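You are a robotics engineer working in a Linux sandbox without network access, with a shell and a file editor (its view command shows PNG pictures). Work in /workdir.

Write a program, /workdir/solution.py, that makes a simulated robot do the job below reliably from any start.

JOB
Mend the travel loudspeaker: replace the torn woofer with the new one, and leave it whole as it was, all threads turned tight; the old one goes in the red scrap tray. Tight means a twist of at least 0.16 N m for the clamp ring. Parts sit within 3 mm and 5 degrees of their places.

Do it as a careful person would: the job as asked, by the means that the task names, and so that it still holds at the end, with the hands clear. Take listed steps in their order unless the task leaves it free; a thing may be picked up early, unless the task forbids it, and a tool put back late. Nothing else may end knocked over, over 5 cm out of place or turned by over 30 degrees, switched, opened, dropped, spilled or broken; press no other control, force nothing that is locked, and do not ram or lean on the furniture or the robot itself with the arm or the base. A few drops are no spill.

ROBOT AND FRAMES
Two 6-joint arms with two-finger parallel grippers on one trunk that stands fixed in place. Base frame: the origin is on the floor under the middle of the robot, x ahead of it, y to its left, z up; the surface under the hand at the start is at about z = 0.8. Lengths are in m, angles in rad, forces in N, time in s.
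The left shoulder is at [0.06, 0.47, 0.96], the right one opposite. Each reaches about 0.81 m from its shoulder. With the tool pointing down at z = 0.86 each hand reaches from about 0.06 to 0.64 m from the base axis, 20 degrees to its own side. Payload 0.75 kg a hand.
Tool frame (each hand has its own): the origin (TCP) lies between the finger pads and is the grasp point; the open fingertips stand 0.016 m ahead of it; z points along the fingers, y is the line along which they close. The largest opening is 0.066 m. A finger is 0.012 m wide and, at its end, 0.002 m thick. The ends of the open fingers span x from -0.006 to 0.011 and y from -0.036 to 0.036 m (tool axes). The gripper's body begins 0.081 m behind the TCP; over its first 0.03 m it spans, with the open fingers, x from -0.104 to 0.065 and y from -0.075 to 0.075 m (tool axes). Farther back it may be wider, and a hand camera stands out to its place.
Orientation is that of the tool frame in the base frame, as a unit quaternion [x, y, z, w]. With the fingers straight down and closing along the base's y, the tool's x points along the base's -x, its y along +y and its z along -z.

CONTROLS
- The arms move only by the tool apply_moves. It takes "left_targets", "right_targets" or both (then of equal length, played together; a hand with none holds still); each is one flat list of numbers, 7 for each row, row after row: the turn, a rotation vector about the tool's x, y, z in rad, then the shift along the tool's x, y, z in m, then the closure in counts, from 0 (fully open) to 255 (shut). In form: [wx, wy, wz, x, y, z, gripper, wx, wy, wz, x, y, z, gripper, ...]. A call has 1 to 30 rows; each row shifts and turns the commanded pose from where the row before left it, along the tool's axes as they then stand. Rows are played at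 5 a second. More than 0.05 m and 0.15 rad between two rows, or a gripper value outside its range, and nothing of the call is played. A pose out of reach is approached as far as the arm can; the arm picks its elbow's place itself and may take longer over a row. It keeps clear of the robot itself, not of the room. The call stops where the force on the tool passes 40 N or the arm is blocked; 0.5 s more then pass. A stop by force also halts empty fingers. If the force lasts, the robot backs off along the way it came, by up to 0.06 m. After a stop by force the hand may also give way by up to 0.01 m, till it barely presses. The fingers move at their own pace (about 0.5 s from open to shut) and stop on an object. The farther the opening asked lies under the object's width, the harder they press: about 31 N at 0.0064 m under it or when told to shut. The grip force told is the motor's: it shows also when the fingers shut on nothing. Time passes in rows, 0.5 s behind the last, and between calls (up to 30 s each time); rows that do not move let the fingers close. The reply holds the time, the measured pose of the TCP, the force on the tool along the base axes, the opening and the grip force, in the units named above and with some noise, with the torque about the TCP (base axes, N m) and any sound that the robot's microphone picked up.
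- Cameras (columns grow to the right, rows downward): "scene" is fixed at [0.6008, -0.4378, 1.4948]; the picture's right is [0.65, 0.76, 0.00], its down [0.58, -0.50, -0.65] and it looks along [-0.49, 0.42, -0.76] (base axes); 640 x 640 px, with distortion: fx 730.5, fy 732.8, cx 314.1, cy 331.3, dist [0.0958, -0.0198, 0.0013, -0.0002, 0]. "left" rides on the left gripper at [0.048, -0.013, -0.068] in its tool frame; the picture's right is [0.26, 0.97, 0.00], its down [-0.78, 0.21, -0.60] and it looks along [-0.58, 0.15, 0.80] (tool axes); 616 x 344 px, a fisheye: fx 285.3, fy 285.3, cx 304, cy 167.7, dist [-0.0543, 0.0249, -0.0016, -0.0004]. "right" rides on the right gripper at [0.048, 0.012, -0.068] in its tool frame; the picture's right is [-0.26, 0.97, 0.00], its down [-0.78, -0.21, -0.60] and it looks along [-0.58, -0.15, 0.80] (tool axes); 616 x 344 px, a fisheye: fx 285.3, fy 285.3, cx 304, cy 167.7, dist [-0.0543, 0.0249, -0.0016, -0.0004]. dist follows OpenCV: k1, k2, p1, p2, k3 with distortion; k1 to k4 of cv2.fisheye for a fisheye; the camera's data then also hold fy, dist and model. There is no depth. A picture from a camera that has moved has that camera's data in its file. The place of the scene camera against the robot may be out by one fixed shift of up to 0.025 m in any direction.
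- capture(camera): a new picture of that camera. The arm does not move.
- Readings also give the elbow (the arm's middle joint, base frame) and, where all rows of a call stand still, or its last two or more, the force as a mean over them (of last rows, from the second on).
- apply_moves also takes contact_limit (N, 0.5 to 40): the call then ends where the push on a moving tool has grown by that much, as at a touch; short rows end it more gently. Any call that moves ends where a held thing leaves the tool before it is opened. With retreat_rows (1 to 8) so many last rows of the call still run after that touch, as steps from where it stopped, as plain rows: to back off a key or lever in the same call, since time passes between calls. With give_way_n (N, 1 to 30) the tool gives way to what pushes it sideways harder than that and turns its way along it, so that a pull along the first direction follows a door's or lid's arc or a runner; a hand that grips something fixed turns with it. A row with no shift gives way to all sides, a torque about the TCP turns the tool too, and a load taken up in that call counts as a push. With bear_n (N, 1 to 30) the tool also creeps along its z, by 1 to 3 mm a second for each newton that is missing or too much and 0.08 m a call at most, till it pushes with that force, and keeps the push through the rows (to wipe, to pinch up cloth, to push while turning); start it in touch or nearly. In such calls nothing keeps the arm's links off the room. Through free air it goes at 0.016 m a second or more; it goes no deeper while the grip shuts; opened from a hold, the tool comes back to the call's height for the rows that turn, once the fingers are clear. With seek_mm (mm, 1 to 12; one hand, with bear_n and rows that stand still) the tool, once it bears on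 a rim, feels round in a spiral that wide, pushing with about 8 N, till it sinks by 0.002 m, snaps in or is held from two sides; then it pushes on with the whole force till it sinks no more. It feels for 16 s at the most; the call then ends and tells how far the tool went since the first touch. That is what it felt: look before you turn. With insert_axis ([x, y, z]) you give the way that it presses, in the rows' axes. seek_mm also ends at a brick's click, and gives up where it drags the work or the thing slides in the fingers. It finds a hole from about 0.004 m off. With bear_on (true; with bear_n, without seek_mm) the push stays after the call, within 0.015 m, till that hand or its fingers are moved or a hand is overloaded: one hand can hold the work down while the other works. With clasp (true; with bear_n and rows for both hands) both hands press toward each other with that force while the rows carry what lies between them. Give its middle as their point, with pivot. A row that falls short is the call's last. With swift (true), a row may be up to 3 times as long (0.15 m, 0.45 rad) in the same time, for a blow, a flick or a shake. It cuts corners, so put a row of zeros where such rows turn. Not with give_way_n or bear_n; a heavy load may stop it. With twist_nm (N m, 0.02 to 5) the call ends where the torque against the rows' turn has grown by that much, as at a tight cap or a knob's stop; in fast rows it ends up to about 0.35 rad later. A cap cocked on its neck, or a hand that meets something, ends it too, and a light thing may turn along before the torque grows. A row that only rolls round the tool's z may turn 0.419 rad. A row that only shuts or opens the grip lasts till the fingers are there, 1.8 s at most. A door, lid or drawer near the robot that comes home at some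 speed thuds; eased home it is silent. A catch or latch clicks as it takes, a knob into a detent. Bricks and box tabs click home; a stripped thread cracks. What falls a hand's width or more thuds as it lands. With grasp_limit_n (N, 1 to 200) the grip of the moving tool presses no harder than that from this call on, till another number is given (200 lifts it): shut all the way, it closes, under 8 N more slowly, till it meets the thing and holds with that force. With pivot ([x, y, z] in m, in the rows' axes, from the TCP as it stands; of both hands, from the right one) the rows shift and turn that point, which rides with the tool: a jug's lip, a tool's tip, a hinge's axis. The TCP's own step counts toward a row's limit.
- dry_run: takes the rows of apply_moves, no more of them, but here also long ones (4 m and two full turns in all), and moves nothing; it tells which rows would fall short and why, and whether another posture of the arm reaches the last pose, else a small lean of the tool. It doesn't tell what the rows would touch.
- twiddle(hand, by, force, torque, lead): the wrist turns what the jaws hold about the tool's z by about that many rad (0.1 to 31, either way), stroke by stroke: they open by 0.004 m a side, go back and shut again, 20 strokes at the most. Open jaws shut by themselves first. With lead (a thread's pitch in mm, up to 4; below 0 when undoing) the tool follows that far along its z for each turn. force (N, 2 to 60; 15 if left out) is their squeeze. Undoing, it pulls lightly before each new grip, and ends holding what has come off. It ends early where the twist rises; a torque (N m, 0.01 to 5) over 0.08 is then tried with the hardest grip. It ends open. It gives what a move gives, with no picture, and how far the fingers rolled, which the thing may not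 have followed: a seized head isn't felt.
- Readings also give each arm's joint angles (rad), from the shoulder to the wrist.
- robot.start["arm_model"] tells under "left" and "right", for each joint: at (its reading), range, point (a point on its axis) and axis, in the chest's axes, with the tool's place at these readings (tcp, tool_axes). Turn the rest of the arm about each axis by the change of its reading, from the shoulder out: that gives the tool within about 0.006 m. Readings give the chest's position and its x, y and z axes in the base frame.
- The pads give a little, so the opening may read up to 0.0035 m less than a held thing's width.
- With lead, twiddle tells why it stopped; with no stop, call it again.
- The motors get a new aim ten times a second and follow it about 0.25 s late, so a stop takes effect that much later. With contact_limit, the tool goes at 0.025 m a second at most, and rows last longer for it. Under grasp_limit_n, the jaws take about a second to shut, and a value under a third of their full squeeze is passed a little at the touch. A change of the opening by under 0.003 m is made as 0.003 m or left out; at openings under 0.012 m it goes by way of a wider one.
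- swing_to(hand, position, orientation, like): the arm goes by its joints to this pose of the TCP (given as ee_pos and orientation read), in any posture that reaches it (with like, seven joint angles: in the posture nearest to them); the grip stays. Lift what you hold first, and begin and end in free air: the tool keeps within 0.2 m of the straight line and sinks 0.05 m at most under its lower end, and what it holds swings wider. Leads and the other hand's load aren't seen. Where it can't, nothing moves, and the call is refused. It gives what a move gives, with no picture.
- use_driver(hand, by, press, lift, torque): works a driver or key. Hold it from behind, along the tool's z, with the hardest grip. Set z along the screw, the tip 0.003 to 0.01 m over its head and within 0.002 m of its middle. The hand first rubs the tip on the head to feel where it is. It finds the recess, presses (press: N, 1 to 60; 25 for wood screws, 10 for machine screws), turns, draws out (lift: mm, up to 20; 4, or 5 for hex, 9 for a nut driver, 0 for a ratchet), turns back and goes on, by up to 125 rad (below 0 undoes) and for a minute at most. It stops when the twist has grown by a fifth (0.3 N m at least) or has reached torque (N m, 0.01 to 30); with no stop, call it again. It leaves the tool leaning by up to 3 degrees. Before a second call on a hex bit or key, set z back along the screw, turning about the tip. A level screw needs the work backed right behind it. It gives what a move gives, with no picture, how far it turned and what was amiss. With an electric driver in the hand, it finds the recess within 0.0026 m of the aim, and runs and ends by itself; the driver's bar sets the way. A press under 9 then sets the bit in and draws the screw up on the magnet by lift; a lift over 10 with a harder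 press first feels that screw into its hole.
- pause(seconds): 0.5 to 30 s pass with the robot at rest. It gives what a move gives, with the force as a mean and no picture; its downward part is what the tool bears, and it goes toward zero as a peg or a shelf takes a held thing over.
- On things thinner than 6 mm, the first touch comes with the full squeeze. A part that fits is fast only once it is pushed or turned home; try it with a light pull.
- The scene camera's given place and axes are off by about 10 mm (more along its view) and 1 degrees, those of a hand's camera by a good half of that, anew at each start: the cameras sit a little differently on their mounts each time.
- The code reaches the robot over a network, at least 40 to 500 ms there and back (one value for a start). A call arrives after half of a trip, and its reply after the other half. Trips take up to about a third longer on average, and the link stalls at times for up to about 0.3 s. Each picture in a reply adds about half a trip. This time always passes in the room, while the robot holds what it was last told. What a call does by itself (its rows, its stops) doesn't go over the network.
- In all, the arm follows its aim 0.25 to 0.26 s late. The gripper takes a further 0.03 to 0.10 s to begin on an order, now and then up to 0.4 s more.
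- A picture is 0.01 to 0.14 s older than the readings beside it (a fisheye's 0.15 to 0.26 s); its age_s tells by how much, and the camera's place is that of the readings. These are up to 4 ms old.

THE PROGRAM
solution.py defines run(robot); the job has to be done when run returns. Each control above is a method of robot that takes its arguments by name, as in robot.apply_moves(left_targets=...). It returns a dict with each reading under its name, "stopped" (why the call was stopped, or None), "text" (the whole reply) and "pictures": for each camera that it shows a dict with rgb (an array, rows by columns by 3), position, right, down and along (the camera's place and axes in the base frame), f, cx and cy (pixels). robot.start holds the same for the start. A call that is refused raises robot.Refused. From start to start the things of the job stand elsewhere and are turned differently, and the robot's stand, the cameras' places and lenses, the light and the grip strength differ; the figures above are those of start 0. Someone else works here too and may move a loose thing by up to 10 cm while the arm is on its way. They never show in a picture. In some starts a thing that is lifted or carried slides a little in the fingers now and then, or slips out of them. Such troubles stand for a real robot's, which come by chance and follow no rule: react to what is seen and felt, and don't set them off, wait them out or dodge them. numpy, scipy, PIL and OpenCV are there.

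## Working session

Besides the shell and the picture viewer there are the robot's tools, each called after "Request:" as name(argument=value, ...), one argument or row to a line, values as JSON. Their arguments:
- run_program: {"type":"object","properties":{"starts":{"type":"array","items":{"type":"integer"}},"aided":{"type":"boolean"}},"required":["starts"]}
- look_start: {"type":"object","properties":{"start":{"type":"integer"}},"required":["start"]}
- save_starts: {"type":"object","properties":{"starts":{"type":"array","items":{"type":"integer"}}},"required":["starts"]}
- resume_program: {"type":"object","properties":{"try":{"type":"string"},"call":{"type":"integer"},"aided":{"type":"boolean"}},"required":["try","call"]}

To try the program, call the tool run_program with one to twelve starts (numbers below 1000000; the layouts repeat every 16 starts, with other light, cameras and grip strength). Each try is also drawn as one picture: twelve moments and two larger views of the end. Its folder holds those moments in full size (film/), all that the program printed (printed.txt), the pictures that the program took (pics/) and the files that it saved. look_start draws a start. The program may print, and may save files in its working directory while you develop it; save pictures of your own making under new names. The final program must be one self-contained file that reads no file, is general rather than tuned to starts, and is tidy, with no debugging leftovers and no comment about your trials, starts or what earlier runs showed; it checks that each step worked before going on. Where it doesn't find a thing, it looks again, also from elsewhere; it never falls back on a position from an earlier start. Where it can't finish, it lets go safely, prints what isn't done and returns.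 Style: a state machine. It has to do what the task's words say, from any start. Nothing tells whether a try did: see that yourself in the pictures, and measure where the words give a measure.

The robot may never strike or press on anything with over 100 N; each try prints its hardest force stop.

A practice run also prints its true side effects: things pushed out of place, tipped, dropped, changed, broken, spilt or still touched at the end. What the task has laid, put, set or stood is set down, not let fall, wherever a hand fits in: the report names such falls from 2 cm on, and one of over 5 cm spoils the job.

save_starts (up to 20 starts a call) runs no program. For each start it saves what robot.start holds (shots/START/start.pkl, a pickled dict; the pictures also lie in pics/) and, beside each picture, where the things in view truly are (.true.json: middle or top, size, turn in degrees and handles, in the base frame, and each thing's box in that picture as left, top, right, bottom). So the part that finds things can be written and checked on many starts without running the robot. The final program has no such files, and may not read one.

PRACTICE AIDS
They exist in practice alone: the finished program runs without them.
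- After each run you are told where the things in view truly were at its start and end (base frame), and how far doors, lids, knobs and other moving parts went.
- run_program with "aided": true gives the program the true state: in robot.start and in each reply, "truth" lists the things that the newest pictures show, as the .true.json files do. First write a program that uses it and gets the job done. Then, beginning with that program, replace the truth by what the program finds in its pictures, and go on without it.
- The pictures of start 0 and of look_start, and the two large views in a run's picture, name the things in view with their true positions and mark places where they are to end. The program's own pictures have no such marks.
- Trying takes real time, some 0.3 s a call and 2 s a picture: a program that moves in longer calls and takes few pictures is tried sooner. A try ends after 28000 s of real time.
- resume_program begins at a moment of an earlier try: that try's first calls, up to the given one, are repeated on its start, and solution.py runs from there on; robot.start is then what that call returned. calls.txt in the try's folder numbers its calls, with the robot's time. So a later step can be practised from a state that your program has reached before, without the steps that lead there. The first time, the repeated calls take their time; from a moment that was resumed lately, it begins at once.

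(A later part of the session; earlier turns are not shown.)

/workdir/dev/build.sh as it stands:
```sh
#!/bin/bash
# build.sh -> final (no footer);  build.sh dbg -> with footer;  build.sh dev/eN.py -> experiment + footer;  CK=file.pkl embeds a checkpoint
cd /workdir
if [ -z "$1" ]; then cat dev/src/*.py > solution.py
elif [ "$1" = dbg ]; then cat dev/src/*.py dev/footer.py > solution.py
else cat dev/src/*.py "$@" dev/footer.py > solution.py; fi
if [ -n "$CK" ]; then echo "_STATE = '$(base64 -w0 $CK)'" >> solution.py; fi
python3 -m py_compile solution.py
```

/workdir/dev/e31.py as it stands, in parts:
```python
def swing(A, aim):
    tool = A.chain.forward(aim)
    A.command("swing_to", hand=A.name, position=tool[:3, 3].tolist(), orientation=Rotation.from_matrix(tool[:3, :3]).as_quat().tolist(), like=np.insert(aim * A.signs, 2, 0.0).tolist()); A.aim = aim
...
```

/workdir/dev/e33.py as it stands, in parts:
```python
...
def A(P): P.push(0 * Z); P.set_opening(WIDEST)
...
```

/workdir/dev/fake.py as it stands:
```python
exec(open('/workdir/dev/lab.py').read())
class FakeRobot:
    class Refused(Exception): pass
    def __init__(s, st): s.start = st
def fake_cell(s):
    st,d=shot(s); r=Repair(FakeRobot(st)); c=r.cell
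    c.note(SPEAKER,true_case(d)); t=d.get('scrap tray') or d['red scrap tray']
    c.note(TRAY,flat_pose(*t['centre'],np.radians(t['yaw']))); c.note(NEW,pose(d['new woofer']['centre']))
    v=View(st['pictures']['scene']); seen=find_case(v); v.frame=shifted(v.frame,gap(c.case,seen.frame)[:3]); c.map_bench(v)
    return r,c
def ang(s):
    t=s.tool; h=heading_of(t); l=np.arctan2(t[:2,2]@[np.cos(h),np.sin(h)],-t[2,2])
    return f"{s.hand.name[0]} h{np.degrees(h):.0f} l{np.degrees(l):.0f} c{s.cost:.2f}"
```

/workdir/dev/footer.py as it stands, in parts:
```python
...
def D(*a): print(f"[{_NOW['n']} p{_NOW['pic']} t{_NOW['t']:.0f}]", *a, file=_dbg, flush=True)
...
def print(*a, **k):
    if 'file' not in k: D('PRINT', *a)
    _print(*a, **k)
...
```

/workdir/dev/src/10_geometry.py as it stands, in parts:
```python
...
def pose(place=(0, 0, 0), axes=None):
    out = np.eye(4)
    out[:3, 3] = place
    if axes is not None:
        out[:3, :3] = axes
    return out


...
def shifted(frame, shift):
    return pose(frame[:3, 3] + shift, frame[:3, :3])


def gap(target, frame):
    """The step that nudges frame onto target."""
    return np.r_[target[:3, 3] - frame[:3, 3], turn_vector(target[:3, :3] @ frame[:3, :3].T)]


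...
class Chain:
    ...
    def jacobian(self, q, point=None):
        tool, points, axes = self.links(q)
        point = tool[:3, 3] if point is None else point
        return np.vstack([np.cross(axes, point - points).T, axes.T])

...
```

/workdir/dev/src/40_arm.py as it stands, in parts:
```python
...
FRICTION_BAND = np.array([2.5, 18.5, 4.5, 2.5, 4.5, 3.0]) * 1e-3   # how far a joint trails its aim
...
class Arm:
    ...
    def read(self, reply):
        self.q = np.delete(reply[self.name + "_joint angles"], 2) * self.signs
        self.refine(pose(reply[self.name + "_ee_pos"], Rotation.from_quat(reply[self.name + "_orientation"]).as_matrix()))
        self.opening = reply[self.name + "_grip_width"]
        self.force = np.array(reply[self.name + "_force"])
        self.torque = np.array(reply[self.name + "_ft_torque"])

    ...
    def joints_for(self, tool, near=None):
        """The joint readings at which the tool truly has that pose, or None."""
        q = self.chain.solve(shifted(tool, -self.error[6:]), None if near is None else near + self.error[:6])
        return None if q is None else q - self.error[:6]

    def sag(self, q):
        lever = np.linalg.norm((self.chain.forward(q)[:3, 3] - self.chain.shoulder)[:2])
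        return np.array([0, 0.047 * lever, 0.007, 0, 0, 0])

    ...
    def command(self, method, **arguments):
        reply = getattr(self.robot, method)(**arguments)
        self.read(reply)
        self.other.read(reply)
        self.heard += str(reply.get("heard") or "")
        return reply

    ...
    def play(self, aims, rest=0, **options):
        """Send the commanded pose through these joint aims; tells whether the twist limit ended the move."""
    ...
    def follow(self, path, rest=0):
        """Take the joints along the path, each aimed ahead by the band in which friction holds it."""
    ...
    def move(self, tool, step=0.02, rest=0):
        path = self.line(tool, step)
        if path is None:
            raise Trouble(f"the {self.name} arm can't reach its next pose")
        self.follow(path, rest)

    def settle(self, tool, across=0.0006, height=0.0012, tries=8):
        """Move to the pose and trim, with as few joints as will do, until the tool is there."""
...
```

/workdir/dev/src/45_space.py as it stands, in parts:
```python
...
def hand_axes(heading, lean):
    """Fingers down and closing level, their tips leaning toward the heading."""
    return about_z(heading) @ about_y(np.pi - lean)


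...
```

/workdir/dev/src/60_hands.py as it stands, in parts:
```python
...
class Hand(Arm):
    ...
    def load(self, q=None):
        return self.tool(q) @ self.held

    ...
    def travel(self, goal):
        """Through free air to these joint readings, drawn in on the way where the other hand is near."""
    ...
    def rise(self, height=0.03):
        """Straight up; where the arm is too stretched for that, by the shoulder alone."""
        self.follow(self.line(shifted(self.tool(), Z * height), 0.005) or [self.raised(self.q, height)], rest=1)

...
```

Request:
resume_program(
  try="031_start12",
  call=220,
  aided=true,
)

```text
start 12: the program crashed; ended at 981 s after 404 calls; force stops 0; side effects: ts ring is still touched; picture: runs/038_start12/film.png
truly, at the start (base frame, m): travel loudspeaker middle [0.349, -0.016, 0.824], turned -83.0 degrees; new woofer middle [0.248, 0.019, 0.812], turned 157.0 degrees; clamp ring middle [0.345, 0.015, 0.851], turned -83.0 degrees; round grille middle [0.345, 0.015, 0.852], turned -83.0 degrees; torn woofer middle [0.345, 0.015, 0.843], turned -83.0 degrees; red scrap tray top [0.34, 0.14, 0.804], turned -87.0 degrees; scrap tray middle [0.34, 0.14, 0.812], turned -87.0 degrees; index card middle [0.59, 0.165, 0.801], turned 0.0 degrees; rubber stamp middle [0.695, 0.135, 0.833], turned -90.0 degrees; fault note middle [0.66, 0.02, 0.802], turned -82.0 degrees; bottom cover middle [0.651, -0.1, 0.802], turned -88.0 degrees; ink pad middle [0.75, 0.195, 0.805], turned -90.0 degrees
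truly, at the end (base frame, m): travel loudspeaker middle [0.343, 0.042, 0.824], turned 87.0 degrees; new woofer middle [0.341, 0.012, 0.843], turned -10.0 degrees; clamp ring middle [0.341, 0.011, 0.852], turned -26.0 degrees; round grille middle [0.452, 0.12, 0.81], turned 1.0 degrees; torn woofer middle [0.332, 0.162, 0.816], turned -80.0 degrees; red scrap tray top [0.334, 0.163, 0.804], turned -79.0 degrees; scrap tray middle [0.334, 0.163, 0.812], turned -79.0 degrees; index card middle [0.59, 0.165, 0.801], turned 0.0 degrees; fault note middle [0.66, 0.02, 0.802], turned -82.0 degrees; bottom cover middle [0.651, -0.1, 0.802], turned -88.0 degrees; screw tray middle [0.6, -0.405, 0.804], turned -90.0 degrees; right-channel speaker middle [0.702, -0.392, 0.805], turned -90.0 degrees; laptop middle [0.663, -0.7, 0.813], turned -90.0 degrees
Traceback (most recent call last):
  File "solution.py", line 1960, in experiment
    ring = P.sight(RING, 0.015); e = pos()
  File "solution.py", line 1367, in sight
    case, view = self.sight_case(reach)
                 ~~~~~~~~~~~~~~~^^^^^^^
  File "solution.py", line 1361, in sight_case
    return self.cell.sight_case(self, view, reach, self.screens()), view
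           ~~~~~~~~~~~~~~~~~~~~^^^^^^^^^^^^^^^^^^^^^^^^^^^^^^^^^^^
  File "solution.py", line 1084, in sight_case
    self.lose(SPEAKER)
    ~~~~~~~~~^^^^^^^^^
  File "solution.py", line 1100, in lose
    raise Trouble(f"the {part.name} is not where it was")
<run_path>.Trouble: the loudspeaker is not where it was

During handling of the above exception, another exception occurred:

Traceback (most recent call last):
  File "solution.py", line 2032, in run
    try: _run(_Proxy(robot))
         ~~~~^^^^^^^^^^^^^^^
  File "solution.py", line 2028, in _run
    if 'experiment' in globals(): return experiment(r)
                                         ~~~~~~~~~~^^^
  File "solution.py", line 1964, in experiment
    D('CYC trouble', t); r.recover(); ring = again(r, P, home, roll)
                                             ~~~~~^^^^^^^^^^^^^^^^^^
  File "solution.py", line 1945, in again
    return r.grip_ring(P, roll)
           ~~~~~~~~~~~^^^^^^^^^
  File "solution.py", line 1777, in grip_ring
    return worker.sight(RING, 0.012)
           ~~~~~~~~~~~~^^^^^^^^^^^^^
  File "solution.py", line 1367, in sight
    case, view = self.sight_case(reach)
                 ~~~~~~~~~~~~~~~^^^^^^^
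  File "solution.py", line 1361, in sight_case
    return self.cell.sight_case(self, view, reach, self.screens()), view
           ~~~~~~~~~~~~~~~~~~~~^^^^^^^^^^^^^^^^^^^^^^^^^^^^^^^^^^^
  File "solution.py", line 1084, in sight_case
    self.lose(SPEAKER)
    ~~~~~~~~~^^^^^^^^^
  File "solution.py", line 1100, in lose
    raise Trouble(f"the {part.name} is not where it was")
<run_path>.Trouble: the loudspeaker is not where it was
```

```bash
cd /workdir; grep -E "CYC|>>|PRINT" runs/038_start12/dbg.txt | cut -c1-190
```

```text
[276 p12 t439] CYC A 0 rel 109 F 12.1 dz -0.1 turn . release . back . grip .
[293 p16 t467] CYC B 1 rel 165 F 7.5 dz -4.0 turn . release . back [1, 2, 0, 3, 2, 0] grip .
[310 p20 t491] CYC E 2 rel 243 F 12.7 dz -0.8 turn . release . back . grip .
[324 p24 t514] CYC A 3 rel 187 F 13.4 dz 0.4 turn . release . back . grip .
[341 p28 t542] CYC B 4 rel 131 F 10.0 dz -6.8 turn . release . back . grip .
[356 p32 t564] CYC E 5 rel 74 F 11.4 dz -0.0 turn [0, -1, 2, 0, 0, 0] release . back . grip .
[371 p36 t588] CYC B 0 rel 132 F 6.8 dz -7.3 turn [0, 0, -2, 0, 0, 0] release . back . grip .
[390 p40 t619] CYC E 1 rel 188 F 5.5 dz 0.2 turn . release . back . grip .
[408 p44 t643] CYC A 2 rel 243 F 9.2 dz 0.0 turn . release . back . grip .
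[424 p48 t670] CYC B 3 rel 186 F 9.1 dz -7.0 turn . release . back [1, 2, 0, -126, -127, 0] grip .
[443 p52 t700] CYC E 4 rel 131 F 15.0 dz -0.2 turn . release . back . grip .
[459 p56 t723] CYC A 5 rel 76 F 8.1 dz -0.2 turn [0, 0, 2, 0, 0, 0] release . back . grip .
[475 p60 t750] CYC E 0 rel 133 F 12.0 dz -2.3 turn [0, 0, -2, 0, 0, 0] release . back . grip .
[493 p64 t779] CYC A 1 rel 187 F 8.4 dz 0.0 turn . release . back . grip .
[509 p68 t803] CYC B 2 rel 243 F 6.9 dz -8.1 turn . release . back . grip .
[528 p72 t832] CYC E 3 rel 187 F 15.5 dz -3.4 turn . release . back . grip .
[544 p76 t859] CYC A 4 rel 133 F 9.2 dz -0.1 turn . release . back . grip .
[561 p80 t884] CYC B 5 rel 76 F 14.4 dz -6.7 turn [1, 0, 2, 0, 0, -1] release . back . grip .
[577 p84 t911] CYC A 0 rel 135 F 11.5 dz 0.1 turn [0, -1, -2, -1, -1, 0] release . back . grip .
[594 p88 t939] CYC B 1 rel 190 F 15.9 dz -5.8 turn . release . back [-3, -3, 0, -64, -46, 0] grip .
[603 p91 t954] CYC trouble the loudspeaker is not where it was
    D('CYC trouble', t); r.recover(); ring = again(r, P, home, roll)
```

```bash
cd /workdir; grep -h settle runs/038_start12/dbg.txt runs/037_start12/dbg.txt | cut -d']' -f2- | head -70; cat dev/joints.py; cat dev/e31.py
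```

```text
 settle left 8 True [ 0.   0.2  0.3  0.2 -0.4 -0.1]
 settle left 9 False [-0.1 -0.7  2.   0.  -0.5  0.1]
 settle left 4 True [-0.3  0.1 -0.1  0.4  0.   0.1]
 settle left 6 False [-1.8 -1.9  0.5  0.3 -0.2 -0.4]
 settle left 4 True [-0.3 -0.2  0.2  0.3 -0.  -0.2]
 settle left 2 True [-0.  -0.9  1.4  0.5  0.  -0. ]
 settle left 6 False [-0.5 -0.3 -1.8  0.  -0.3 -0.1]
 settle left 2 True [-0.1 -0.   1.   0.7 -0.2 -0.1]
 settle left 4 True [ 0.3 -0.7  0.5  0.4 -0.2 -0.1]
 settle left 6 False [ 0.6 -1.8  2.1  0.1 -0.4 -0.1]
 settle left 6 False [ 0.4 -0.9  1.7  0.4  0.1 -0.2]
 settle left 5 True [ 0.5  0.1 -1.1  0.  -0.  -0.1]
 settle left 6 False [-1.1 -2.2 -0.3 -0.   0.2 -0. ]
 settle left 4 True [ 0.1 -0.6  0.2  0.4  0.   0.2]
 settle left 3 True [-0.4 -0.9 -0.2  0.4  0.2 -0. ]
 settle left 6 False [-0.   0.1 -0.9  0.6  0.1 -0.2]
 settle left 5 True [ 0.6 -0.6  0.7  0.3  0.2  0.1]
 settle left 6 False [ 0.9 -2.5  1.5 -0.1 -0.4 -0.2]
 settle left 4 True [-0.4 -0.1 -0.6  0.4 -0.1 -0.2]
 settle left 6 False [ 1.1 -2.7  4.7  0.2 -0.3  0. ]
 settle left 4 True [-0.2 -0.5 -1.2  0.2  0.  -0.1]
 settle left 6 False [ 1.  -0.9  1.6  0.2  0.1 -0. ]
 settle left 2 True [ 0.3 -0.4 -0.4 -0.4 -0.3 -0. ]
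 settle left 9 False [ 0.2 -1.   1.4  0.3 -0.2 -0.2]
 settle left 5 False [ 0.5 -0.5  1.8  0.4  0.   0. ]
 settle left 5 False [-0.1 -1.   1.7  0.4  0.  -0. ]
 settle left 5 False [ 0.4 -1.5  2.6  0.1 -0.5 -0.2]
 settle left 5 False [-0.9 -1.6  1.1  0.1 -0.1 -0.3]
 settle left 5 False [ 0.7 -2.6  1.4 -0.1 -0.2  0.2]
 settle left 5 False [-0.4 -1.2  2.3  0.2 -0.1  0.1]
 settle left 5 False [ 0.1  0.2 -0.1  0.4 -0.3 -0.1]
 settle left 1 True [-0.7 -0.6 -1.6  0.4 -0.1  0. ]
 settle left 5 False [-1.6 -1.1 -1.   0.1 -0.1 -0.2]
 settle left 3 True [-0.5 -0.6 -0.2  0.1 -0.2 -0.1]
 settle left 2 True [-0.2 -0.   0.3 -0.3 -0.4 -0.1]
 settle left 2 True [ 0.1  0.3 -0.2  0.1 -0.5 -0.1]
 settle left 2 True [-0.   0.1 -1.8  0.3  0.1  0.2]
 settle left 4 True [-0.4  0.4 -0.7  0.4  0.2 -0.1]
 settle left 5 False [-0.7  0.5 -1.1  0.2  0.5 -0. ]
 settle left 3 True [0.2 0.  0.1 0.3 0.2 0.2]
 settle left 2 True [-0.   0.8 -1.6  0.1  0.4  0. ]
 settle left 1 True [ 0.9 -0.4  0.7 -0.3 -0.  -0. ]
 settle left 5 False [ 0.2 -0.4 -0.3  0.1  0.  -0.1]
 settle left 5 False [-0.5  0.9 -1.6  0.6  0.4 -0.1]
 settle left 4 True [-0.1 -0.4 -1.3  0.3  0.1  0.1]
 settle left 4 True [-0.1  0.3 -1.6  0.6  0.1  0.2]
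 settle left 5 False [-0.1 -0.5  1.5 -0.   0.1 -0.2]
 settle left 2 True [-0.2  0.5 -0.1  0.1  0.1 -0.1]
 settle left 2 True [ 0.7  0.2  0.2  0.2  0.5 -0.2]
 settle left 4 True [-0.2 -0.2 -1.6  0.5  0.6 -0. ]
 settle left 1 True [ 0.7  0.2 -0.9  0.3  0.1 -0.1]
 settle left 5 False [ 2.  -2.1  2.7 -0.3 -0.   0.1]
 settle left 5 False [-0.9 -0.  -1.1  0.4 -0.3 -0.1]
 settle left 2 True [-0.1  0.5 -1.3  0.5 -0.  -0. ]
 settle left 1 True [ 0.1 -0.6 -1.4  0.1 -0.1  0.1]
 settle left 5 False [-0.5 -1.   1.   0.1 -0.2  0.1]
 settle left 5 False [-0.2  0.3 -0.7  0.4 -0.1  0.2]
exec(open('/workdir/dev/fake.py').read())
def joint_log(run, s):
    """list of (call, arm, aim, q, rows, reply) for each moving call"""
    d=glob.glob(f'/workdir/runs/{run}*')[0]; LOG,V=pickle.load(open(d+'/log.pkl','rb'))
    r,c=fake_cell(s); A={'left':c.left,'right':c.right}; aim={}; out=[]
    for i,(m,k,rep) in enumerate(LOG,1):
        if m=='swing_to':
            n=k['hand']; aim[n]=np.delete(k['like'],2)*A[n].signs; rows=np.zeros((0,7))
        elif m=='apply_moves':
            n='left' if 'left_targets' in k else 'right'; rows=np.reshape(k[n+'_targets'],(-1,7))
            if n not in aim: continue
            T=A[n].chain.forward(aim[n])
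            for row in rows:
                T=T@pose(row[3:6],turn(row[:3])); aim[n]=A[n].chain.solve(T,aim[n])
        else: continue
        A[n].read(rep); out.append((i,n,aim[n].copy(),A[n].q.copy(),rows,rep,A[n].sag(A[n].q)))
    return out
def swing(A, aim):
    tool = A.chain.forward(aim)
    A.command("swing_to", hand=A.name, position=tool[:3, 3].tolist(), orientation=Rotation.from_matrix(tool[:3, :3]).as_quat().tolist(), like=np.insert(aim * A.signs, 2, 0.0).tolist()); A.aim = aim
def experiment(r):
    c = r.cell; A = c.left; A.rise(0.02); out = []
    def rec(tag): out.append((tag, A.aim.copy(), A.q.copy(), _NOW['t']))
    rec('pre'); swing(A, A.aim); rec('reswing')
    for mode in ('rows', 'swing'):
        for j, st in ((2, 2.5e-3), (4, 2.5e-3), (0, 1.5e-3)):
            for s in [1] * 8 + [-1] * 16 + [1] * 8:
                aim = A.aim + np.eye(6)[j] * st * s
                A.play([aim], rest=1) if mode == 'rows' else swing(A, aim)
                rec(mode)
    _pickle.dump(out, open('out.pkl', 'wb'))
```

```bash
cd /workdir; python3 - <<'E'
import pickle,numpy as np
np.set_printoptions(precision=1,suppress=True,linewidth=220)
o=pickle.load(open('runs/036_start12/out.pkl','rb'))
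a0=o[1][1]
print(a0)
for tag,a,q,t in o[:68]:
    print(tag[:3],round(t,1),'aim',((a-a0)*1e3)[[2,4]],'q-a0',((q-a0)*1e3).round().astype(int))
E
```

```text
[-1.   0.7  0.9  0.   1.5 -0.7]
pre 357.9 aim [0. 0.] q-a0 [-1 56 -6  1  9 -2]
res 358.8 aim [0. 0.] q-a0 [-1 55 -6  3  8 -2]
row 359.8 aim [2.5 0. ] q-a0 [-1 51  0  3  6 -3]
row 360.8 aim [5. 0.] q-a0 [-1 45 13  2 -2 -2]
row 361.9 aim [7.5 0. ] q-a0 [-1 45 13  2 -2 -2]
row 362.9 aim [10.  0.] q-a0 [-1 45 11  3  1 -2]
row 363.9 aim [12.5  0. ] q-a0 [ 0 44 12  1  2 -2]
row 365.0 aim [15.  0.] q-a0 [ 0 43 13  1  2 -1]
row 366.0 aim [17.5  0. ] q-a0 [-1 41 28  3 -6  0]
row 367.0 aim [20.  0.] q-a0 [ 0 42 25  0 -2 -1]
row 368.1 aim [17.5  0. ] q-a0 [ 0 41 25  0 -2 -1]
row 369.1 aim [15.  0.] q-a0 [ 0 42 23  1  4  1]
row 370.1 aim [12.5  0. ] q-a0 [ 0 41 24 -1  3  1]
row 371.2 aim [10.  0.] q-a0 [ 1 40 24 -2  3  2]
row 372.2 aim [7.5 0. ] q-a0 [ 0 39 14 -1  2 -1]
row 373.3 aim [5. 0.] q-a0 [ 0 40  3 -1  7 -1]
row 374.3 aim [2.5 0. ] q-a0 [ 0 40  0 -1  9 -1]
row 375.4 aim [0. 0.] q-a0 [ 0 39  7  0 -2 -1]
row 376.4 aim [-2.5  0. ] q-a0 [ 0 39  5  0  0 -1]
row 377.5 aim [-5.  0.] q-a0 [ 0 40  3  0  1 -1]
row 378.5 aim [-7.5  0. ] q-a0 [-1 39  3  1  1  0]
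row 379.5 aim [-10.   0.] q-a0 [-1 37  1  2 -1  0]
row 380.6 aim [-12.5   0. ] q-a0 [-1 37  0  1 -1  0]
row 381.6 aim [-15.   0.] q-a0 [-1 36  0  2 -2 -1]
row 382.6 aim [-17.5   0. ] q-a0 [ -1  37 -10   1   0   0]
row 383.6 aim [-20.   0.] q-a0 [ -2  36 -10   3  -1  -1]
row 384.6 aim [-17.5   0. ] q-a0 [-2 36 -9  3 -1 -1]
row 385.7 aim [-15.   0.] q-a0 [ -2  36 -10   3   0  -1]
row 386.7 aim [-12.5   0. ] q-a0 [-1 34 -7  2 -3  0]
row 387.8 aim [-10.   0.] q-a0 [-1 34 -7  1  1  0]
row 388.9 aim [-7.5  0. ] q-a0 [ -1  35 -10   1   3   0]
row 389.9 aim [-5.  0.] q-a0 [ -1  35 -10   1   3   0]
row 390.9 aim [-2.5  0. ] q-a0 [-2 34 -5  2  2 -1]
row 391.9 aim [0. 0.] q-a0 [-2 33  0  4  0 -1]
row 393.0 aim [0.  2.5] q-a0 [-2 34 -1  2  1 -1]
row 394.0 aim [0. 5.] q-a0 [-2 32  2  2 -1 -1]
row 395.0 aim [0.  7.5] q-a0 [-2 32  4  2 -1 -1]
row 396.0 aim [ 0. 10.] q-a0 [-1 32  3 -2 10  0]
row 397.1 aim [ 0.  12.5] q-a0 [-1 32  3 -2 10  0]
row 398.1 aim [ 0. 15.] q-a0 [-1 32  4 -2 12  0]
row 399.1 aim [ 0.  17.5] q-a0 [-2 32  4 -1 13  0]
row 400.1 aim [ 0. 20.] q-a0 [-1 32  5 -1 13  0]
row 401.2 aim [ 0.  17.5] q-a0 [-1 31  7 -1 12  0]
row 402.2 aim [ 0. 15.] q-a0 [-1 32  4 -1 19  0]
row 403.2 aim [ 0.  12.5] q-a0 [-1 33  0 -1 20  0]
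row 404.3 aim [ 0. 10.] q-a0 [ 0 31  2 -2 12  1]
row 405.3 aim [0.  7.5] q-a0 [-1 29  5  0 10  0]
row 406.3 aim [0. 5.] q-a0 [-1 30 -3 -1 12  1]
row 407.4 aim [0.  2.5] q-a0 [-1 30 -3 -1 13  1]
row 408.4 aim [0. 0.] q-a0 [-1 31 -2  3  7  0]
row 409.4 aim [ 0.  -2.5] q-a0 [-1 30 -1  2  5  0]
row 410.4 aim [ 0. -5.] q-a0 [-2 30  5  3 -6 -1]
row 411.4 aim [ 0.  -7.5] q-a0 [-1 30  6  3 -7 -1]
row 412.5 aim [  0. -10.] q-a0 [-1 29  7  3 -7 -1]
row 413.5 aim [  0.  -12.5] q-a0 [-1 29  7  3 -7 -1]
row 414.5 aim [  0. -15.] q-a0 [ -1  30   5   2 -11   0]
row 415.6 aim [  0.  -17.5] q-a0 [  0  31   4   2 -11   0]
row 416.6 aim [  0. -20.] q-a0 [ -1  27  13   2 -24   0]
row 417.7 aim [  0.  -17.5] q-a0 [ -1  27  13   2 -25   0]
row 418.7 aim [  0. -15.] q-a0 [ -1  27  13   2 -24   0]
row 419.8 aim [  0.  -12.5] q-a0 [ -1  27  13   2 -24   0]
row 420.8 aim [  0. -10.] q-a0 [ -1  26  14   2 -25   0]
row 421.8 aim [ 0.  -7.5] q-a0 [  0  28  12  -1 -13   1]
row 422.8 aim [ 0. -5.] q-a0 [  0  26  14  -1 -13   1]
row 423.9 aim [ 0.  -2.5] q-a0 [  0  26  13  -1 -12   1]
row 424.9 aim [0. 0.] q-a0 [  0  26  13  -1 -12   1]
row 425.9 aim [0. 0.] q-a0 [  0  26  12  -1 -11   1]
row 426.9 aim [0. 0.] q-a0 [  0  25  13  -1 -12   1]
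```

```bash
cd /workdir; cat > dev/e34.py <<'E'
def experiment(r):
    c = r.cell; A = c.left; A.rise(0.04); out = []
    rng = np.random.default_rng(0)
    for k, (x, y) in enumerate(((0.33, 0.15), (0.35, 0.0), (0.42, 0.05))):
        tool = pose((x, y, 0.91), hand_axes(0.3, 0))
        A.travel(A.joints_for(tool))
        for rep in range(7):
            for mode in range(6):
                goal = A.joints_for(shifted(tool, rng.normal(0, 0.001, 3)), A.q); neutral = goal - A.sag(goal)
                t0 = _NOW['t']
                if mode == 0:
                    up = A.joints_for(shifted(A.tool(goal), Z * 0.012), goal); A.follow([up], rest=0); A.move(A.tool(goal), 0.003, rest=1)
                elif mode in (1, 2, 3):
                    d = np.array([8, 20, 15, 12, -25, 10]) * 1e-3; lead = np.sign(d) * FRICTION_BAND
                    n = {1: 1, 2: 3, 3: 6}[mode]
                    A.play([neutral - d - lead] * 3 + [neutral + lead - d * (1 - s) for s in np.linspace(0, 1, n + 1)[1:]], rest=1)
                elif mode == 4:
                    d = np.array([8, 0, 14, 12, 18, 10]) * 1e-3; s = np.eye(6)[1]
                    A.play([neutral - s * 0.04] * 2 + [neutral + s * 0.0185 + d * a for a in (1, -0.8, 0.6, -0.45, 0.3, -0.15, 0)], rest=1)
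                else:
                    d = np.array([8, 20, -15, 12, 30, 10]) * 1e-3; lead = np.sign(d) * FRICTION_BAND
                    A.play([neutral - d - lead] * 3 + [neutral + lead - d * (1 - s) for s in np.linspace(0, 1, 4)[1:]], rest=1)
                q1 = A.q.copy(); e1 = gap(A.tool(), A.tool(goal))
                A.command('pause', seconds=1.5); q2 = A.q.copy(); e2 = gap(A.tool(), A.tool(goal))
                out.append((k, mode, goal, q1, q2, e1, e2))
    _pickle.dump(out, open('out.pkl', 'wb'))
E
CK=runs/031_start12/ck_0220_TIGHTEN.pkl dev/build.sh dev/e34.py
```

```text
(no output)
```

Request:
resume_program(
  try="031_start12",
  call=220,
)

```text
start 12: the program ran to its end; ended at 921 s after 277 calls; force stops 0; side effects: none; picture: runs/039_start12/film.png
truly, at the start (base frame, m): travel loudspeaker middle [0.349, -0.016, 0.824], turned -83.0 degrees; new woofer middle [0.248, 0.019, 0.812], turned 157.0 degrees; clamp ring middle [0.345, 0.015, 0.851], turned -83.0 degrees; round grille middle [0.345, 0.015, 0.852], turned -83.0 degrees; torn woofer middle [0.345, 0.015, 0.843], turned -83.0 degrees; red scrap tray top [0.34, 0.14, 0.804], turned -87.0 degrees; scrap tray middle [0.34, 0.14, 0.812], turned -87.0 degrees; index card middle [0.59, 0.165, 0.801], turned 0.0 degrees; rubber stamp middle [0.695, 0.135, 0.833], turned -90.0 degrees; fault note middle [0.66, 0.02, 0.802], turned -82.0 degrees; bottom cover middle [0.651, -0.1, 0.802], turned -88.0 degrees; ink pad middle [0.75, 0.195, 0.805], turned -90.0 degrees
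truly, at the end (base frame, m): travel loudspeaker middle [0.349, -0.017, 0.824], turned -83.0 degrees; new woofer middle [0.346, 0.014, 0.843], turned 163.0 degrees; clamp ring middle [0.345, 0.014, 0.856], turned -1.0 degrees; round grille middle [0.452, 0.12, 0.81], turned 1.0 degrees; torn woofer middle [0.339, 0.137, 0.816], turned -88.0 degrees; red scrap tray top [0.342, 0.138, 0.804], turned -87.0 degrees; scrap tray middle [0.342, 0.138, 0.812], turned -87.0 degrees; index card middle [0.59, 0.165, 0.801], turned 0.0 degrees; fault note middle [0.66, 0.02, 0.802], turned -82.0 degrees; rubber stamp middle [0.695, 0.135, 0.833], turned -90.0 degrees; bottom cover middle [0.651, -0.1, 0.802], turned -88.0 degrees; screw tray middle [0.6, -0.405, 0.804], turned -90.0 degrees; right-channel speaker middle [0.702, -0.392, 0.805], turned -90.0 degrees; laptop middle [0.663, -0.7, 0.813], turned -90.0 degrees
```

```bash
cd /workdir; cat > dev/rep.py <<'E'
import pickle,numpy as np,sys,glob
np.set_printoptions(precision=1,suppress=True,linewidth=220)
o=pickle.load(open(glob.glob(f'/workdir/runs/{sys.argv[1]}*')[0]+'/out.pkl','rb'))
for mode in sorted({x[1] for x in o}):
  for k in sorted({x[0] for x in o}):
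    s=[x for x in o if x[0]==k and x[1]==mode]
    dq=np.array([x[3]-x[2] for x in s])*1e3; w=s[0][2][0]; R=np.array([[np.cos(w),np.sin(w),0],[-np.sin(w),np.cos(w),0],[0,0,1]])
    e=np.array([R@x[5][:3] for x in s])*1e3; cr=np.array([R@(x[6]-x[5])[:3] for x in s])*1e3
    print(mode,k,'dq',dq.mean(0),'sd',dq.std(0),'e',e.mean(0),'sd',e.std(0),'creep',np.sqrt((cr**2).mean(0)))
E
python3 dev/rep.py 039
```

```text
0 0 dq [ -3.9   4.7 -14.6   4.6   3.5  -4.7] sd [1.  5.9 2.8 1.4 2.  2.5] e [ 3.7 -0.9  2.1] sd [0.7 0.5 2.8] creep [0.5 0.2 0.8]
0 1 dq [ -2.   11.4 -24.4   3.6   9.9   0.8] sd [1.  5.3 4.6 1.1 3.8 3.2] e [ 2.8 -0.4  1. ] sd [0.6 0.6 3.3] creep [0.2 0.1 0.2]
0 2 dq [ -0.2   4.4 -15.1   4.9   6.6   1.6] sd [1.7 2.1 7.1 1.6 4.9 3.2] e [1.8 0.8 2.1] sd [0.8 0.8 2.6] creep [0.2 0.2 0.4]
1 0 dq [ -3.2   5.5 -10.4   3.6   0.8  -2.9] sd [1.3 4.9 6.3 1.9 3.  2.1] e [ 2.9 -0.7  0.6] sd [1.5 0.5 1.1] creep [0.4 0.2 0.9]
1 1 dq [  0.1  13.9 -23.6   5.1  10.1   1.3] sd [2.4 5.  8.8 2.2 5.9 3.5] e [ 2.5  1.  -0.6] sd [0.7 1.1 1.3] creep [0.2 0.4 1. ]
1 2 dq [ -1.7   7.4 -16.9   6.2   5.8  -1.1] sd [ 2.7  4.6 11.3  1.5  8.3  2.9] e [2.2 0.3 1. ] sd [1.2 1.5 1.2] creep [0.3 0.6 1.5]
2 0 dq [ -3.2   6.5 -13.3   3.1   4.   -3.4] sd [2.  3.4 5.7 1.9 3.8 2.2] e [ 3.1 -0.9  0.9] sd [1.  0.7 0.5] creep [0.4 0.2 0.8]
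2 1 dq [  1.   12.7 -19.5   4.2   6.9   0.8] sd [2.1 4.2 7.7 2.4 4.1 3.5] e [ 2.3  1.3 -1.2] sd [0.9 1.2 1.2] creep [0.1 0.2 0.7]
2 2 dq [  0.8  11.4 -19.7   4.6   8.5   2.6] sd [2.9 4.7 9.  2.3 6.7 3.7] e [ 2.1  1.3 -0.4] sd [1.4 1.4 0.9] creep [0.2 0.3 1. ]
3 0 dq [ -2.5   7.8 -12.7   4.1   2.1  -1.6] sd [2.  2.9 4.1 4.  4.7 3.4] e [ 3.2 -0.4  0.2] sd [0.7 0.6 0.3] creep [0.5 0.4 0.7]
3 1 dq [ -1.   11.6 -16.2   4.    4.5   0.7] sd [0.8 4.6 6.2 2.3 5.4 2.8] e [ 2.1  0.2 -1.6] sd [0.2 0.2 1.4] creep [0.2 0.2 0.9]
3 2 dq [ -0.1  10.2 -13.    5.7   5.3   3.1] sd [1.  6.  7.6 2.  5.2 2.3] e [ 1.3  1.  -1.7] sd [0.5 0.6 1.3] creep [0.2 0.5 0.8]
4 0 dq [ -4.1  11.1 -11.4   4.8   4.1  -4.6] sd [1.9 3.  2.5 0.4 2.1 2. ] e [ 2.2 -0.9 -1.5] sd [0.5 0.8 0.9] creep [0.2 0.1 0.1]
4 1 dq [ -1.2  17.7 -21.4   3.8  10.5   1.4] sd [1.9 3.9 7.4 1.6 4.4 3.1] e [ 1.7  0.1 -3.4] sd [0.7 0.9 1.6] creep [0.2 0.1 0.7]
4 2 dq [ -0.4  12.7 -12.5   5.6   6.3   4.4] sd [1.1 4.3 9.5 2.1 4.  2.6] e [ 0.8  0.9 -3.3] sd [1.2 0.6 0.6] creep [0.2 0.1 0.4]
5 0 dq [-2.9  8.  -8.1  5.   5.4 -3.5] sd [2.2 3.9 3.5 1.5 2.4 2.9] e [ 1.1 -0.3 -1.1] sd [0.9 1.  0.8] creep [0.5 0.1 0.3]
5 1 dq [ -0.2  12.7 -17.4   3.4   8.3   0.5] sd [ 1.6  6.3 12.1  1.3  7.8  2.1] e [ 1.5  0.5 -1.8] sd [1.  0.8 0.5] creep [0.3 0.2 0.2]
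5 2 dq [ -0.2   7.  -12.6   4.2   6.8   3.3] sd [1.1 6.1 8.9 1.2 5.7 2.7] e [ 1.   0.7 -0.1] sd [0.8 0.5 1.3] creep [0.2 0.3 0.3]
```

```bash
cd /workdir; python3 - <<'E'
s=open('dev/e34.py').read()
s=open('dev/e31.py').read().split('def experiment')[0]+s.replace("            for mode in range(6):","            swing(A, A.aim)\n            for mode in (0, 2, 3, 4):").replace("range(7)","range(6)")
open('dev/e34.py','w').write(s)
E
CK=runs/031_start12/ck_0220_TIGHTEN.pkl dev/build.sh dev/e34.py
```

```text
(no output)
```

Request:
resume_program(
  try="031_start12",
  call=220,
)

```text
start 12: the program ran to its end; ended at 716 s after 184 calls; force stops 0; side effects: none; picture: runs/040_start12/film.png
truly, at the start (base frame, m): travel loudspeaker middle [0.349, -0.016, 0.824], turned -83.0 degrees; new woofer middle [0.248, 0.019, 0.812], turned 157.0 degrees; clamp ring middle [0.345, 0.015, 0.851], turned -83.0 degrees; round grille middle [0.345, 0.015, 0.852], turned -83.0 degrees; torn woofer middle [0.345, 0.015, 0.843], turned -83.0 degrees; red scrap tray top [0.34, 0.14, 0.804], turned -87.0 degrees; scrap tray middle [0.34, 0.14, 0.812], turned -87.0 degrees; index card middle [0.59, 0.165, 0.801], turned 0.0 degrees; rubber stamp middle [0.695, 0.135, 0.833], turned -90.0 degrees; fault note middle [0.66, 0.02, 0.802], turned -82.0 degrees; bottom cover middle [0.651, -0.1, 0.802], turned -88.0 degrees; ink pad middle [0.75, 0.195, 0.805], turned -90.0 degrees
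truly, at the end (base frame, m): travel loudspeaker middle [0.349, -0.017, 0.824], turned -83.0 degrees; new woofer middle [0.346, 0.014, 0.843], turned 163.0 degrees; clamp ring middle [0.345, 0.014, 0.856], turned -1.0 degrees; round grille middle [0.452, 0.12, 0.81], turned 1.0 degrees; torn woofer middle [0.339, 0.137, 0.816], turned -88.0 degrees; red scrap tray top [0.342, 0.138, 0.804], turned -87.0 degrees; scrap tray middle [0.342, 0.138, 0.812], turned -87.0 degrees; index card middle [0.59, 0.165, 0.801], turned 0.0 degrees; fault note middle [0.66, 0.02, 0.802], turned -82.0 degrees; bottom cover middle [0.651, -0.1, 0.802], turned -88.0 degrees; rubber stamp middle [0.695, 0.135, 0.833], turned -90.0 degrees; screw tray middle [0.6, -0.405, 0.804], turned -90.0 degrees; right-channel speaker middle [0.702, -0.392, 0.805], turned -90.0 degrees; laptop middle [0.663, -0.7, 0.813], turned -90.0 degrees
```

```bash
cd /workdir; python3 dev/rep.py 040
```

```text
0 0 dq [ 0.7  2.8 -5.5  0.6  3.4 -1.2] sd [0.9 2.2 4.2 1.1 4.2 1.3] e [0.9 0.4 0.3] sd [0.5 0.4 0.5] creep [0.4 0.2 0.6]
0 1 dq [ 0.1 -1.5 -1.8 -0.6  0.5  0.6] sd [ 0.5  3.  10.6  1.7  7.6  1.5] e [ 0.4 -0.1  1.4] sd [0.7 0.4 2.4] creep [0.2 0.1 0.4]
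0 2 dq [-0.3 -1.7  0.7  0.8 -3.1  0.4] sd [1.  2.7 5.8 1.5 5.7 2.7] e [ 0.5 -0.   0.7] sd [0.5 0.6 1.5] creep [0.2 0.2 0.4]
2 0 dq [-0.3 -0.2 -0.8 -1.2 -3.5  0. ] sd [2.2 2.4 5.1 0.9 4.1 1.8] e [ 1.  -0.4  0.3] sd [0.8 1.  0.7] creep [0.4 0.3 0.6]
2 1 dq [ 1.3 -6.1  7.9 -1.8 -7.4  0.7] sd [1.7 3.7 7.  0.7 4.4 1.9] e [0.  0.4 1. ] sd [0.6 1.  0.6] creep [0.3 0.2 1.1]
2 2 dq [-0.3 -1.6 -1.7 -1.3 -0.3 -0.6] sd [1.8 3.  4.4 2.1 3.2 2.3] e [ 0.5 -0.4  1.4] sd [0.4 1.  0.9] creep [0.2 0.3 1.1]
3 0 dq [ 1.   1.  -2.  -0.2 -0.9  0.6] sd [1.4 0.8 1.8 1.3 1.6 1.7] e [0.8 0.4 0.1] sd [0.4 0.5 0.7] creep [0.3 0.2 0.6]
3 1 dq [ 1.9 -5.4  7.  -2.3 -5.9 -0. ] sd [0.6 2.6 3.3 1.  2.6 1.5] e [-0.1  0.6  0.9] sd [0.3 0.3 0.8] creep [0.2 0.2 0.8]
3 2 dq [ 0.8 -0.9  2.   0.  -3.9 -0.7] sd [1.5 3.6 7.2 3.2 4.  2.4] e [ 0.4  0.4 -0.1] sd [0.7 0.7 1.2] creep [0.3 0.2 0.5]
4 0 dq [-0.   5.6 -0.2 -0.4 -1.1  0.6] sd [1.8 1.5 2.2 1.3 2.  2.6] e [-0.  -0.1 -2.3] sd [0.6 0.8 0.7] creep [0.2 0.1 0.2]
4 1 dq [ 0.3  0.4  6.1 -0.7 -3.4  0.6] sd [ 1.2  4.9 10.1  0.6  6.3  1.1] e [-0.7  0.1 -2. ] sd [1.  0.7 0.7] creep [0.2 0.1 0.4]
4 2 dq [-0.1  8.  -5.  -0.3  2.5 -0. ] sd [1.8 4.2 6.7 1.7 3.1 3.4] e [ 0.2 -0.1 -3. ] sd [0.9 0.8 2.1] creep [0.1 0.1 0.4]
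```

```bash
cd /workdir; python3 - <<'E'
s=open('dev/e31.py').read().split('def experiment')[0]+'''
def run_up(A, goal):
    J = A.chain.jacobian(goal)[:3]
    d = np.array([7, 14, 14, 0, 0, 10]) * 1e-3
    d[3:5] = np.linalg.lstsq(J[:2, 3:5], -J[:2] @ d, rcond=None)[0]
    return d
def settle2(A, tool, across=0.0006, height=0.0012, tries=8):
    goal = A.joints_for(tool, A.q); d = run_up(A, goal); lead = np.sign(d) * FRICTION_BAND; aim = goal - A.sag(goal)
    for i in range(tries):
        swing(A, aim - d - lead)
        A.play(np.linspace(aim + lead - d, aim + lead, 7), rest=1)
        miss = gap(tool, A.tool())
        if np.hypot(*miss[:2]) < across and abs(miss[2]) < height: return True
        aim = aim + 0.5 * (goal - A.q)
    return False
def experiment(r):
    c = r.cell; A = c.left; A.rise(0.04); out = []
    rng = np.random.default_rng(0)
    for k, (x, y, lean) in enumerate(((0.33, 0.15, 0), (0.35, 0.0, 0), (0.42, 0.05, 0), (0.45, -0.05, 0.4))):
        for rep in range(5):
            for mode in (0, 1):
                tool = pose((x, y, 0.91) + rng.normal(0, 0.003, 3), hand_axes(-0.9, lean))
                A.travel(A.joints_for(shifted(tool, Z * 0.015 + rng.normal(0, 0.003, 3)))); n, t = _NOW['n'], _NOW['t']
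                if mode == 0: swing(A, A.aim); ok = A.settle(tool)
                else: ok = settle2(A, tool)
                e = gap(A.tool(), tool); n, t = _NOW['n'] - n, _NOW['t'] - t
                A.command('pause', seconds=1.5)
                D('RES', mode, k, ok, n, round(t), e * _U, (gap(A.tool(), tool) - e)[:3] * 1e3)
        D('RES d', run_up(A, A.q) * 1e3)
'''
open('dev/e35.py','w').write(s)
E
CK=runs/031_start12/ck_0220_TIGHTEN.pkl dev/build.sh dev/e35.py
```

```text
(no output)
```

Request:
resume_program(
  try="031_start12",
  call=220,
)

```text
start 12: the program ran to its end; ended at 902 s after 368 calls; force stops 0; side effects: none; picture: runs/041_start12/film.png
truly, at the start (base frame, m): travel loudspeaker middle [0.349, -0.016, 0.824], turned -83.0 degrees; new woofer middle [0.248, 0.019, 0.812], turned 157.0 degrees; clamp ring middle [0.345, 0.015, 0.851], turned -83.0 degrees; round grille middle [0.345, 0.015, 0.852], turned -83.0 degrees; torn woofer middle [0.345, 0.015, 0.843], turned -83.0 degrees; red scrap tray top [0.34, 0.14, 0.804], turned -87.0 degrees; scrap tray middle [0.34, 0.14, 0.812], turned -87.0 degrees; index card middle [0.59, 0.165, 0.801], turned 0.0 degrees; rubber stamp middle [0.695, 0.135, 0.833], turned -90.0 degrees; fault note middle [0.66, 0.02, 0.802], turned -82.0 degrees; bottom cover middle [0.651, -0.1, 0.802], turned -88.0 degrees; ink pad middle [0.75, 0.195, 0.805], turned -90.0 degrees
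truly, at the end (base frame, m): travel loudspeaker middle [0.349, -0.017, 0.824], turned -83.0 degrees; new woofer middle [0.346, 0.014, 0.843], turned 163.0 degrees; clamp ring middle [0.345, 0.014, 0.856], turned -1.0 degrees; round grille middle [0.452, 0.12, 0.81], turned 1.0 degrees; torn woofer middle [0.339, 0.137, 0.816], turned -88.0 degrees; red scrap tray top [0.342, 0.138, 0.804], turned -87.0 degrees; bottom cover middle [0.651, -0.1, 0.802], turned -88.0 degrees; scrap tray middle [0.342, 0.138, 0.812], turned -87.0 degrees; fault note middle [0.66, 0.02, 0.802], turned -82.0 degrees; index card middle [0.59, 0.165, 0.801], turned 0.0 degrees; rubber stamp middle [0.695, 0.135, 0.833], turned -90.0 degrees; screw tray middle [0.6, -0.405, 0.804], turned -90.0 degrees; right-channel speaker middle [0.702, -0.392, 0.805], turned -90.0 degrees; laptop middle [0.663, -0.7, 0.813], turned -90.0 degrees
```

```bash
cd /workdir; grep RES runs/041*/dbg.txt | cut -d']' -f2- | sort -s -k2,2
```

```text
 RES 0 0 True 4 4 [ 0.4  0.1  0.8 -0.  -0.1  0. ] [-0.  -0.1  0.3]
 RES 0 0 True 7 7 [ 0.3  0.  -0.  -0.1  0.3 -0.1] [ 0.2 -0.1  0.3]
 RES 0 0 True 4 4 [-0.2  0.2  0.4 -0.2 -0.4  0. ] [ 0.2 -0.   0.1]
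 RES 0 0 True 5 5 [-0.1  0.4 -0.7  0.4  0.2  0.1] [-0.1 -0.1  0.2]
 RES 0 0 True 3 3 [-0.4 -0.1  0.4  0.4  0.1  0.1] [ 0.4 -0.2  0.3]
 RES 0 1 True 3 3 [ 0.2 -0.1  0.8 -0.4 -0.1  0.1] [-0.1  0.  -0. ]
 RES 0 1 True 4 4 [ 0.5 -0.   0.4 -0.  -0.2  0.2] [-0.2  0.1 -0.4]
 RES 0 1 True 5 5 [-0.5 -0.2  0.   0.5  0.2 -0.1] [ 0.2 -0.2  0.2]
 RES 0 1 True 6 6 [ 0.  -0.1  0.1 -0.3  0.1 -0.1] [-0.2  0.3 -0.2]
 RES 0 1 True 4 4 [-0.1 -0.1  1.1  0.1  0.2  0. ] [-0.1  0.2 -0.3]
 RES 0 2 True 8 8 [ 0.2 -0.2  0.2 -0.  -0.6 -0.1] [-0.1  0.1 -0.2]
 RES 0 2 True 4 4 [-0.  -0.3 -0.3  0.3 -0.  -0.1] [-0.3  0.6  0.6]
 RES 0 2 False 10 10 [ 0.6 -1.   3.  -0.2 -0.1  0. ] [-0.1  0.2 -0.2]
 RES 0 2 True 9 9 [ 0.1  0.2  0.6 -0.2 -0.2 -0.1] [ 0.1 -0.5  0.8]
 RES 0 2 True 4 4 [ 0.3  0.   0.5  0.1 -0.2 -0.1] [ 0.3 -0.2  0.4]
 RES 0 3 True 2 2 [-0.4  0.4 -0.1  0.1  0.   0. ] [ 0.   0.2 -1.7]
 RES 0 3 False 10 10 [ 0.3 -0.4 -0.9 -0.  -0.1  0.4] [-0.  -0.1  0.9]
 RES 0 3 True 6 6 [ 0.1 -0.1 -0.8 -0.3 -0.2  0.1] [0.  0.1 0.2]
 RES 0 3 False 10 10 [-0.3  0.7 -1.2 -0.2  0.1 -0.3] [ 0.4 -0.3  0.8]
 RES 0 3 True 9 10 [-0.3  0.   1.2 -0.5 -0.1 -0.4] [ 0.2 -0.3  0.8]
 RES 1 0 True 4 6 [ 0.3 -0.5 -0.  -0.  -0.1 -0.1] [ 0.1  0.6 -0.8]
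 RES 1 0 True 6 9 [ 0.  -0.5  0.   0.   0.  -0.1] [-0.1  0.3 -0.5]
 RES 1 0 True 14 22 [-0.1 -0.5 -0.5  0.   0.   0. ] [-0.4  0.9 -1.6]
 RES 1 0 True 16 25 [ 0.2 -0.5  0.5  0.2 -0.2  0. ] [ 0.   0.2 -1.4]
 RES 1 0 True 6 9 [-0.2 -0.3  0.9  0.1 -0.1  0. ] [-0.1  0.5 -1.9]
 RES 1 1 True 2 3 [ 0.2 -0.5 -0.9 -0.2 -0.2  0.1] [ 0.2  0.4 -1.1]
 RES 1 1 True 4 6 [ 0.1  0.2  0.3 -0.  -0.2 -0.1] [-0.1  0.3 -0.7]
 RES 1 1 True 6 9 [-0.3  0.2 -1.   0.4  0.  -0.1] [ 0.2 -0.1 -0.3]
 RES 1 1 True 6 9 [-0.2  0.1 -0.4 -0.1  0.2 -0.2] [ 0.1 -0.5 -1. ]
 RES 1 1 True 10 16 [ 0.5 -0.1 -0.4  0.1 -0.2 -0.3] [ 0.2 -0.  -0. ]
 RES 1 2 True 4 6 [ 0.4  0.3 -0.2 -0.   0.   0.3] [-0.1  0.  -0.5]
 RES 1 2 False 16 25 [ 0.8  0.7  3.2 -0.1 -0.2  0.3] [ 0.1  0.3 -1.1]
 RES 1 2 False 16 25 [-0.1  0.5  1.6  0.1 -0.2 -0.2] [ 0.  -0.1 -2.1]
 RES 1 2 True 8 12 [ 0.3 -0.3  0.8 -0.1 -0.5  0.4] [ 0.1  0.2 -0.6]
 RES 1 2 True 6 10 [-0.5  0.   0.6 -0.  -0.  -0.3] [ 0.2 -0.  -0.3]
 RES 1 3 True 16 25 [-0.   0.2  0.3 -0.1  0.1 -0.2] [ 0.1  0.2 -0.7]
 RES 1 3 True 2 3 [ 0.   0.5  0.5  0.1 -0.1 -0. ] [ 0.2 -0.  -0.1]
 RES 1 3 True 16 25 [-0.6 -0.1  0.2  0.1 -0.1 -0. ] [ 0.1  0.4 -0.8]
 RES 1 3 True 6 9 [ 0.  -0.2 -0.2  0.1  0.1  0.2] [ 0.3 -0.1  0.2]
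 RES 1 3 True 6 10 [-0.5 -0.3  0.   0.  -0.3  0. ] [ 0.   0.3 -0.7]
 RES d [  7.   14.   14.  -15.7 -25.9  10. ]
 RES d [  7.   14.   14.  -19.3 -18.2  10. ]
 RES d [  7.   14.   14.  -19.3 -19.3  10. ]
 RES d [  7.   14.   14.  -24.6 -19.3  10. ]
```

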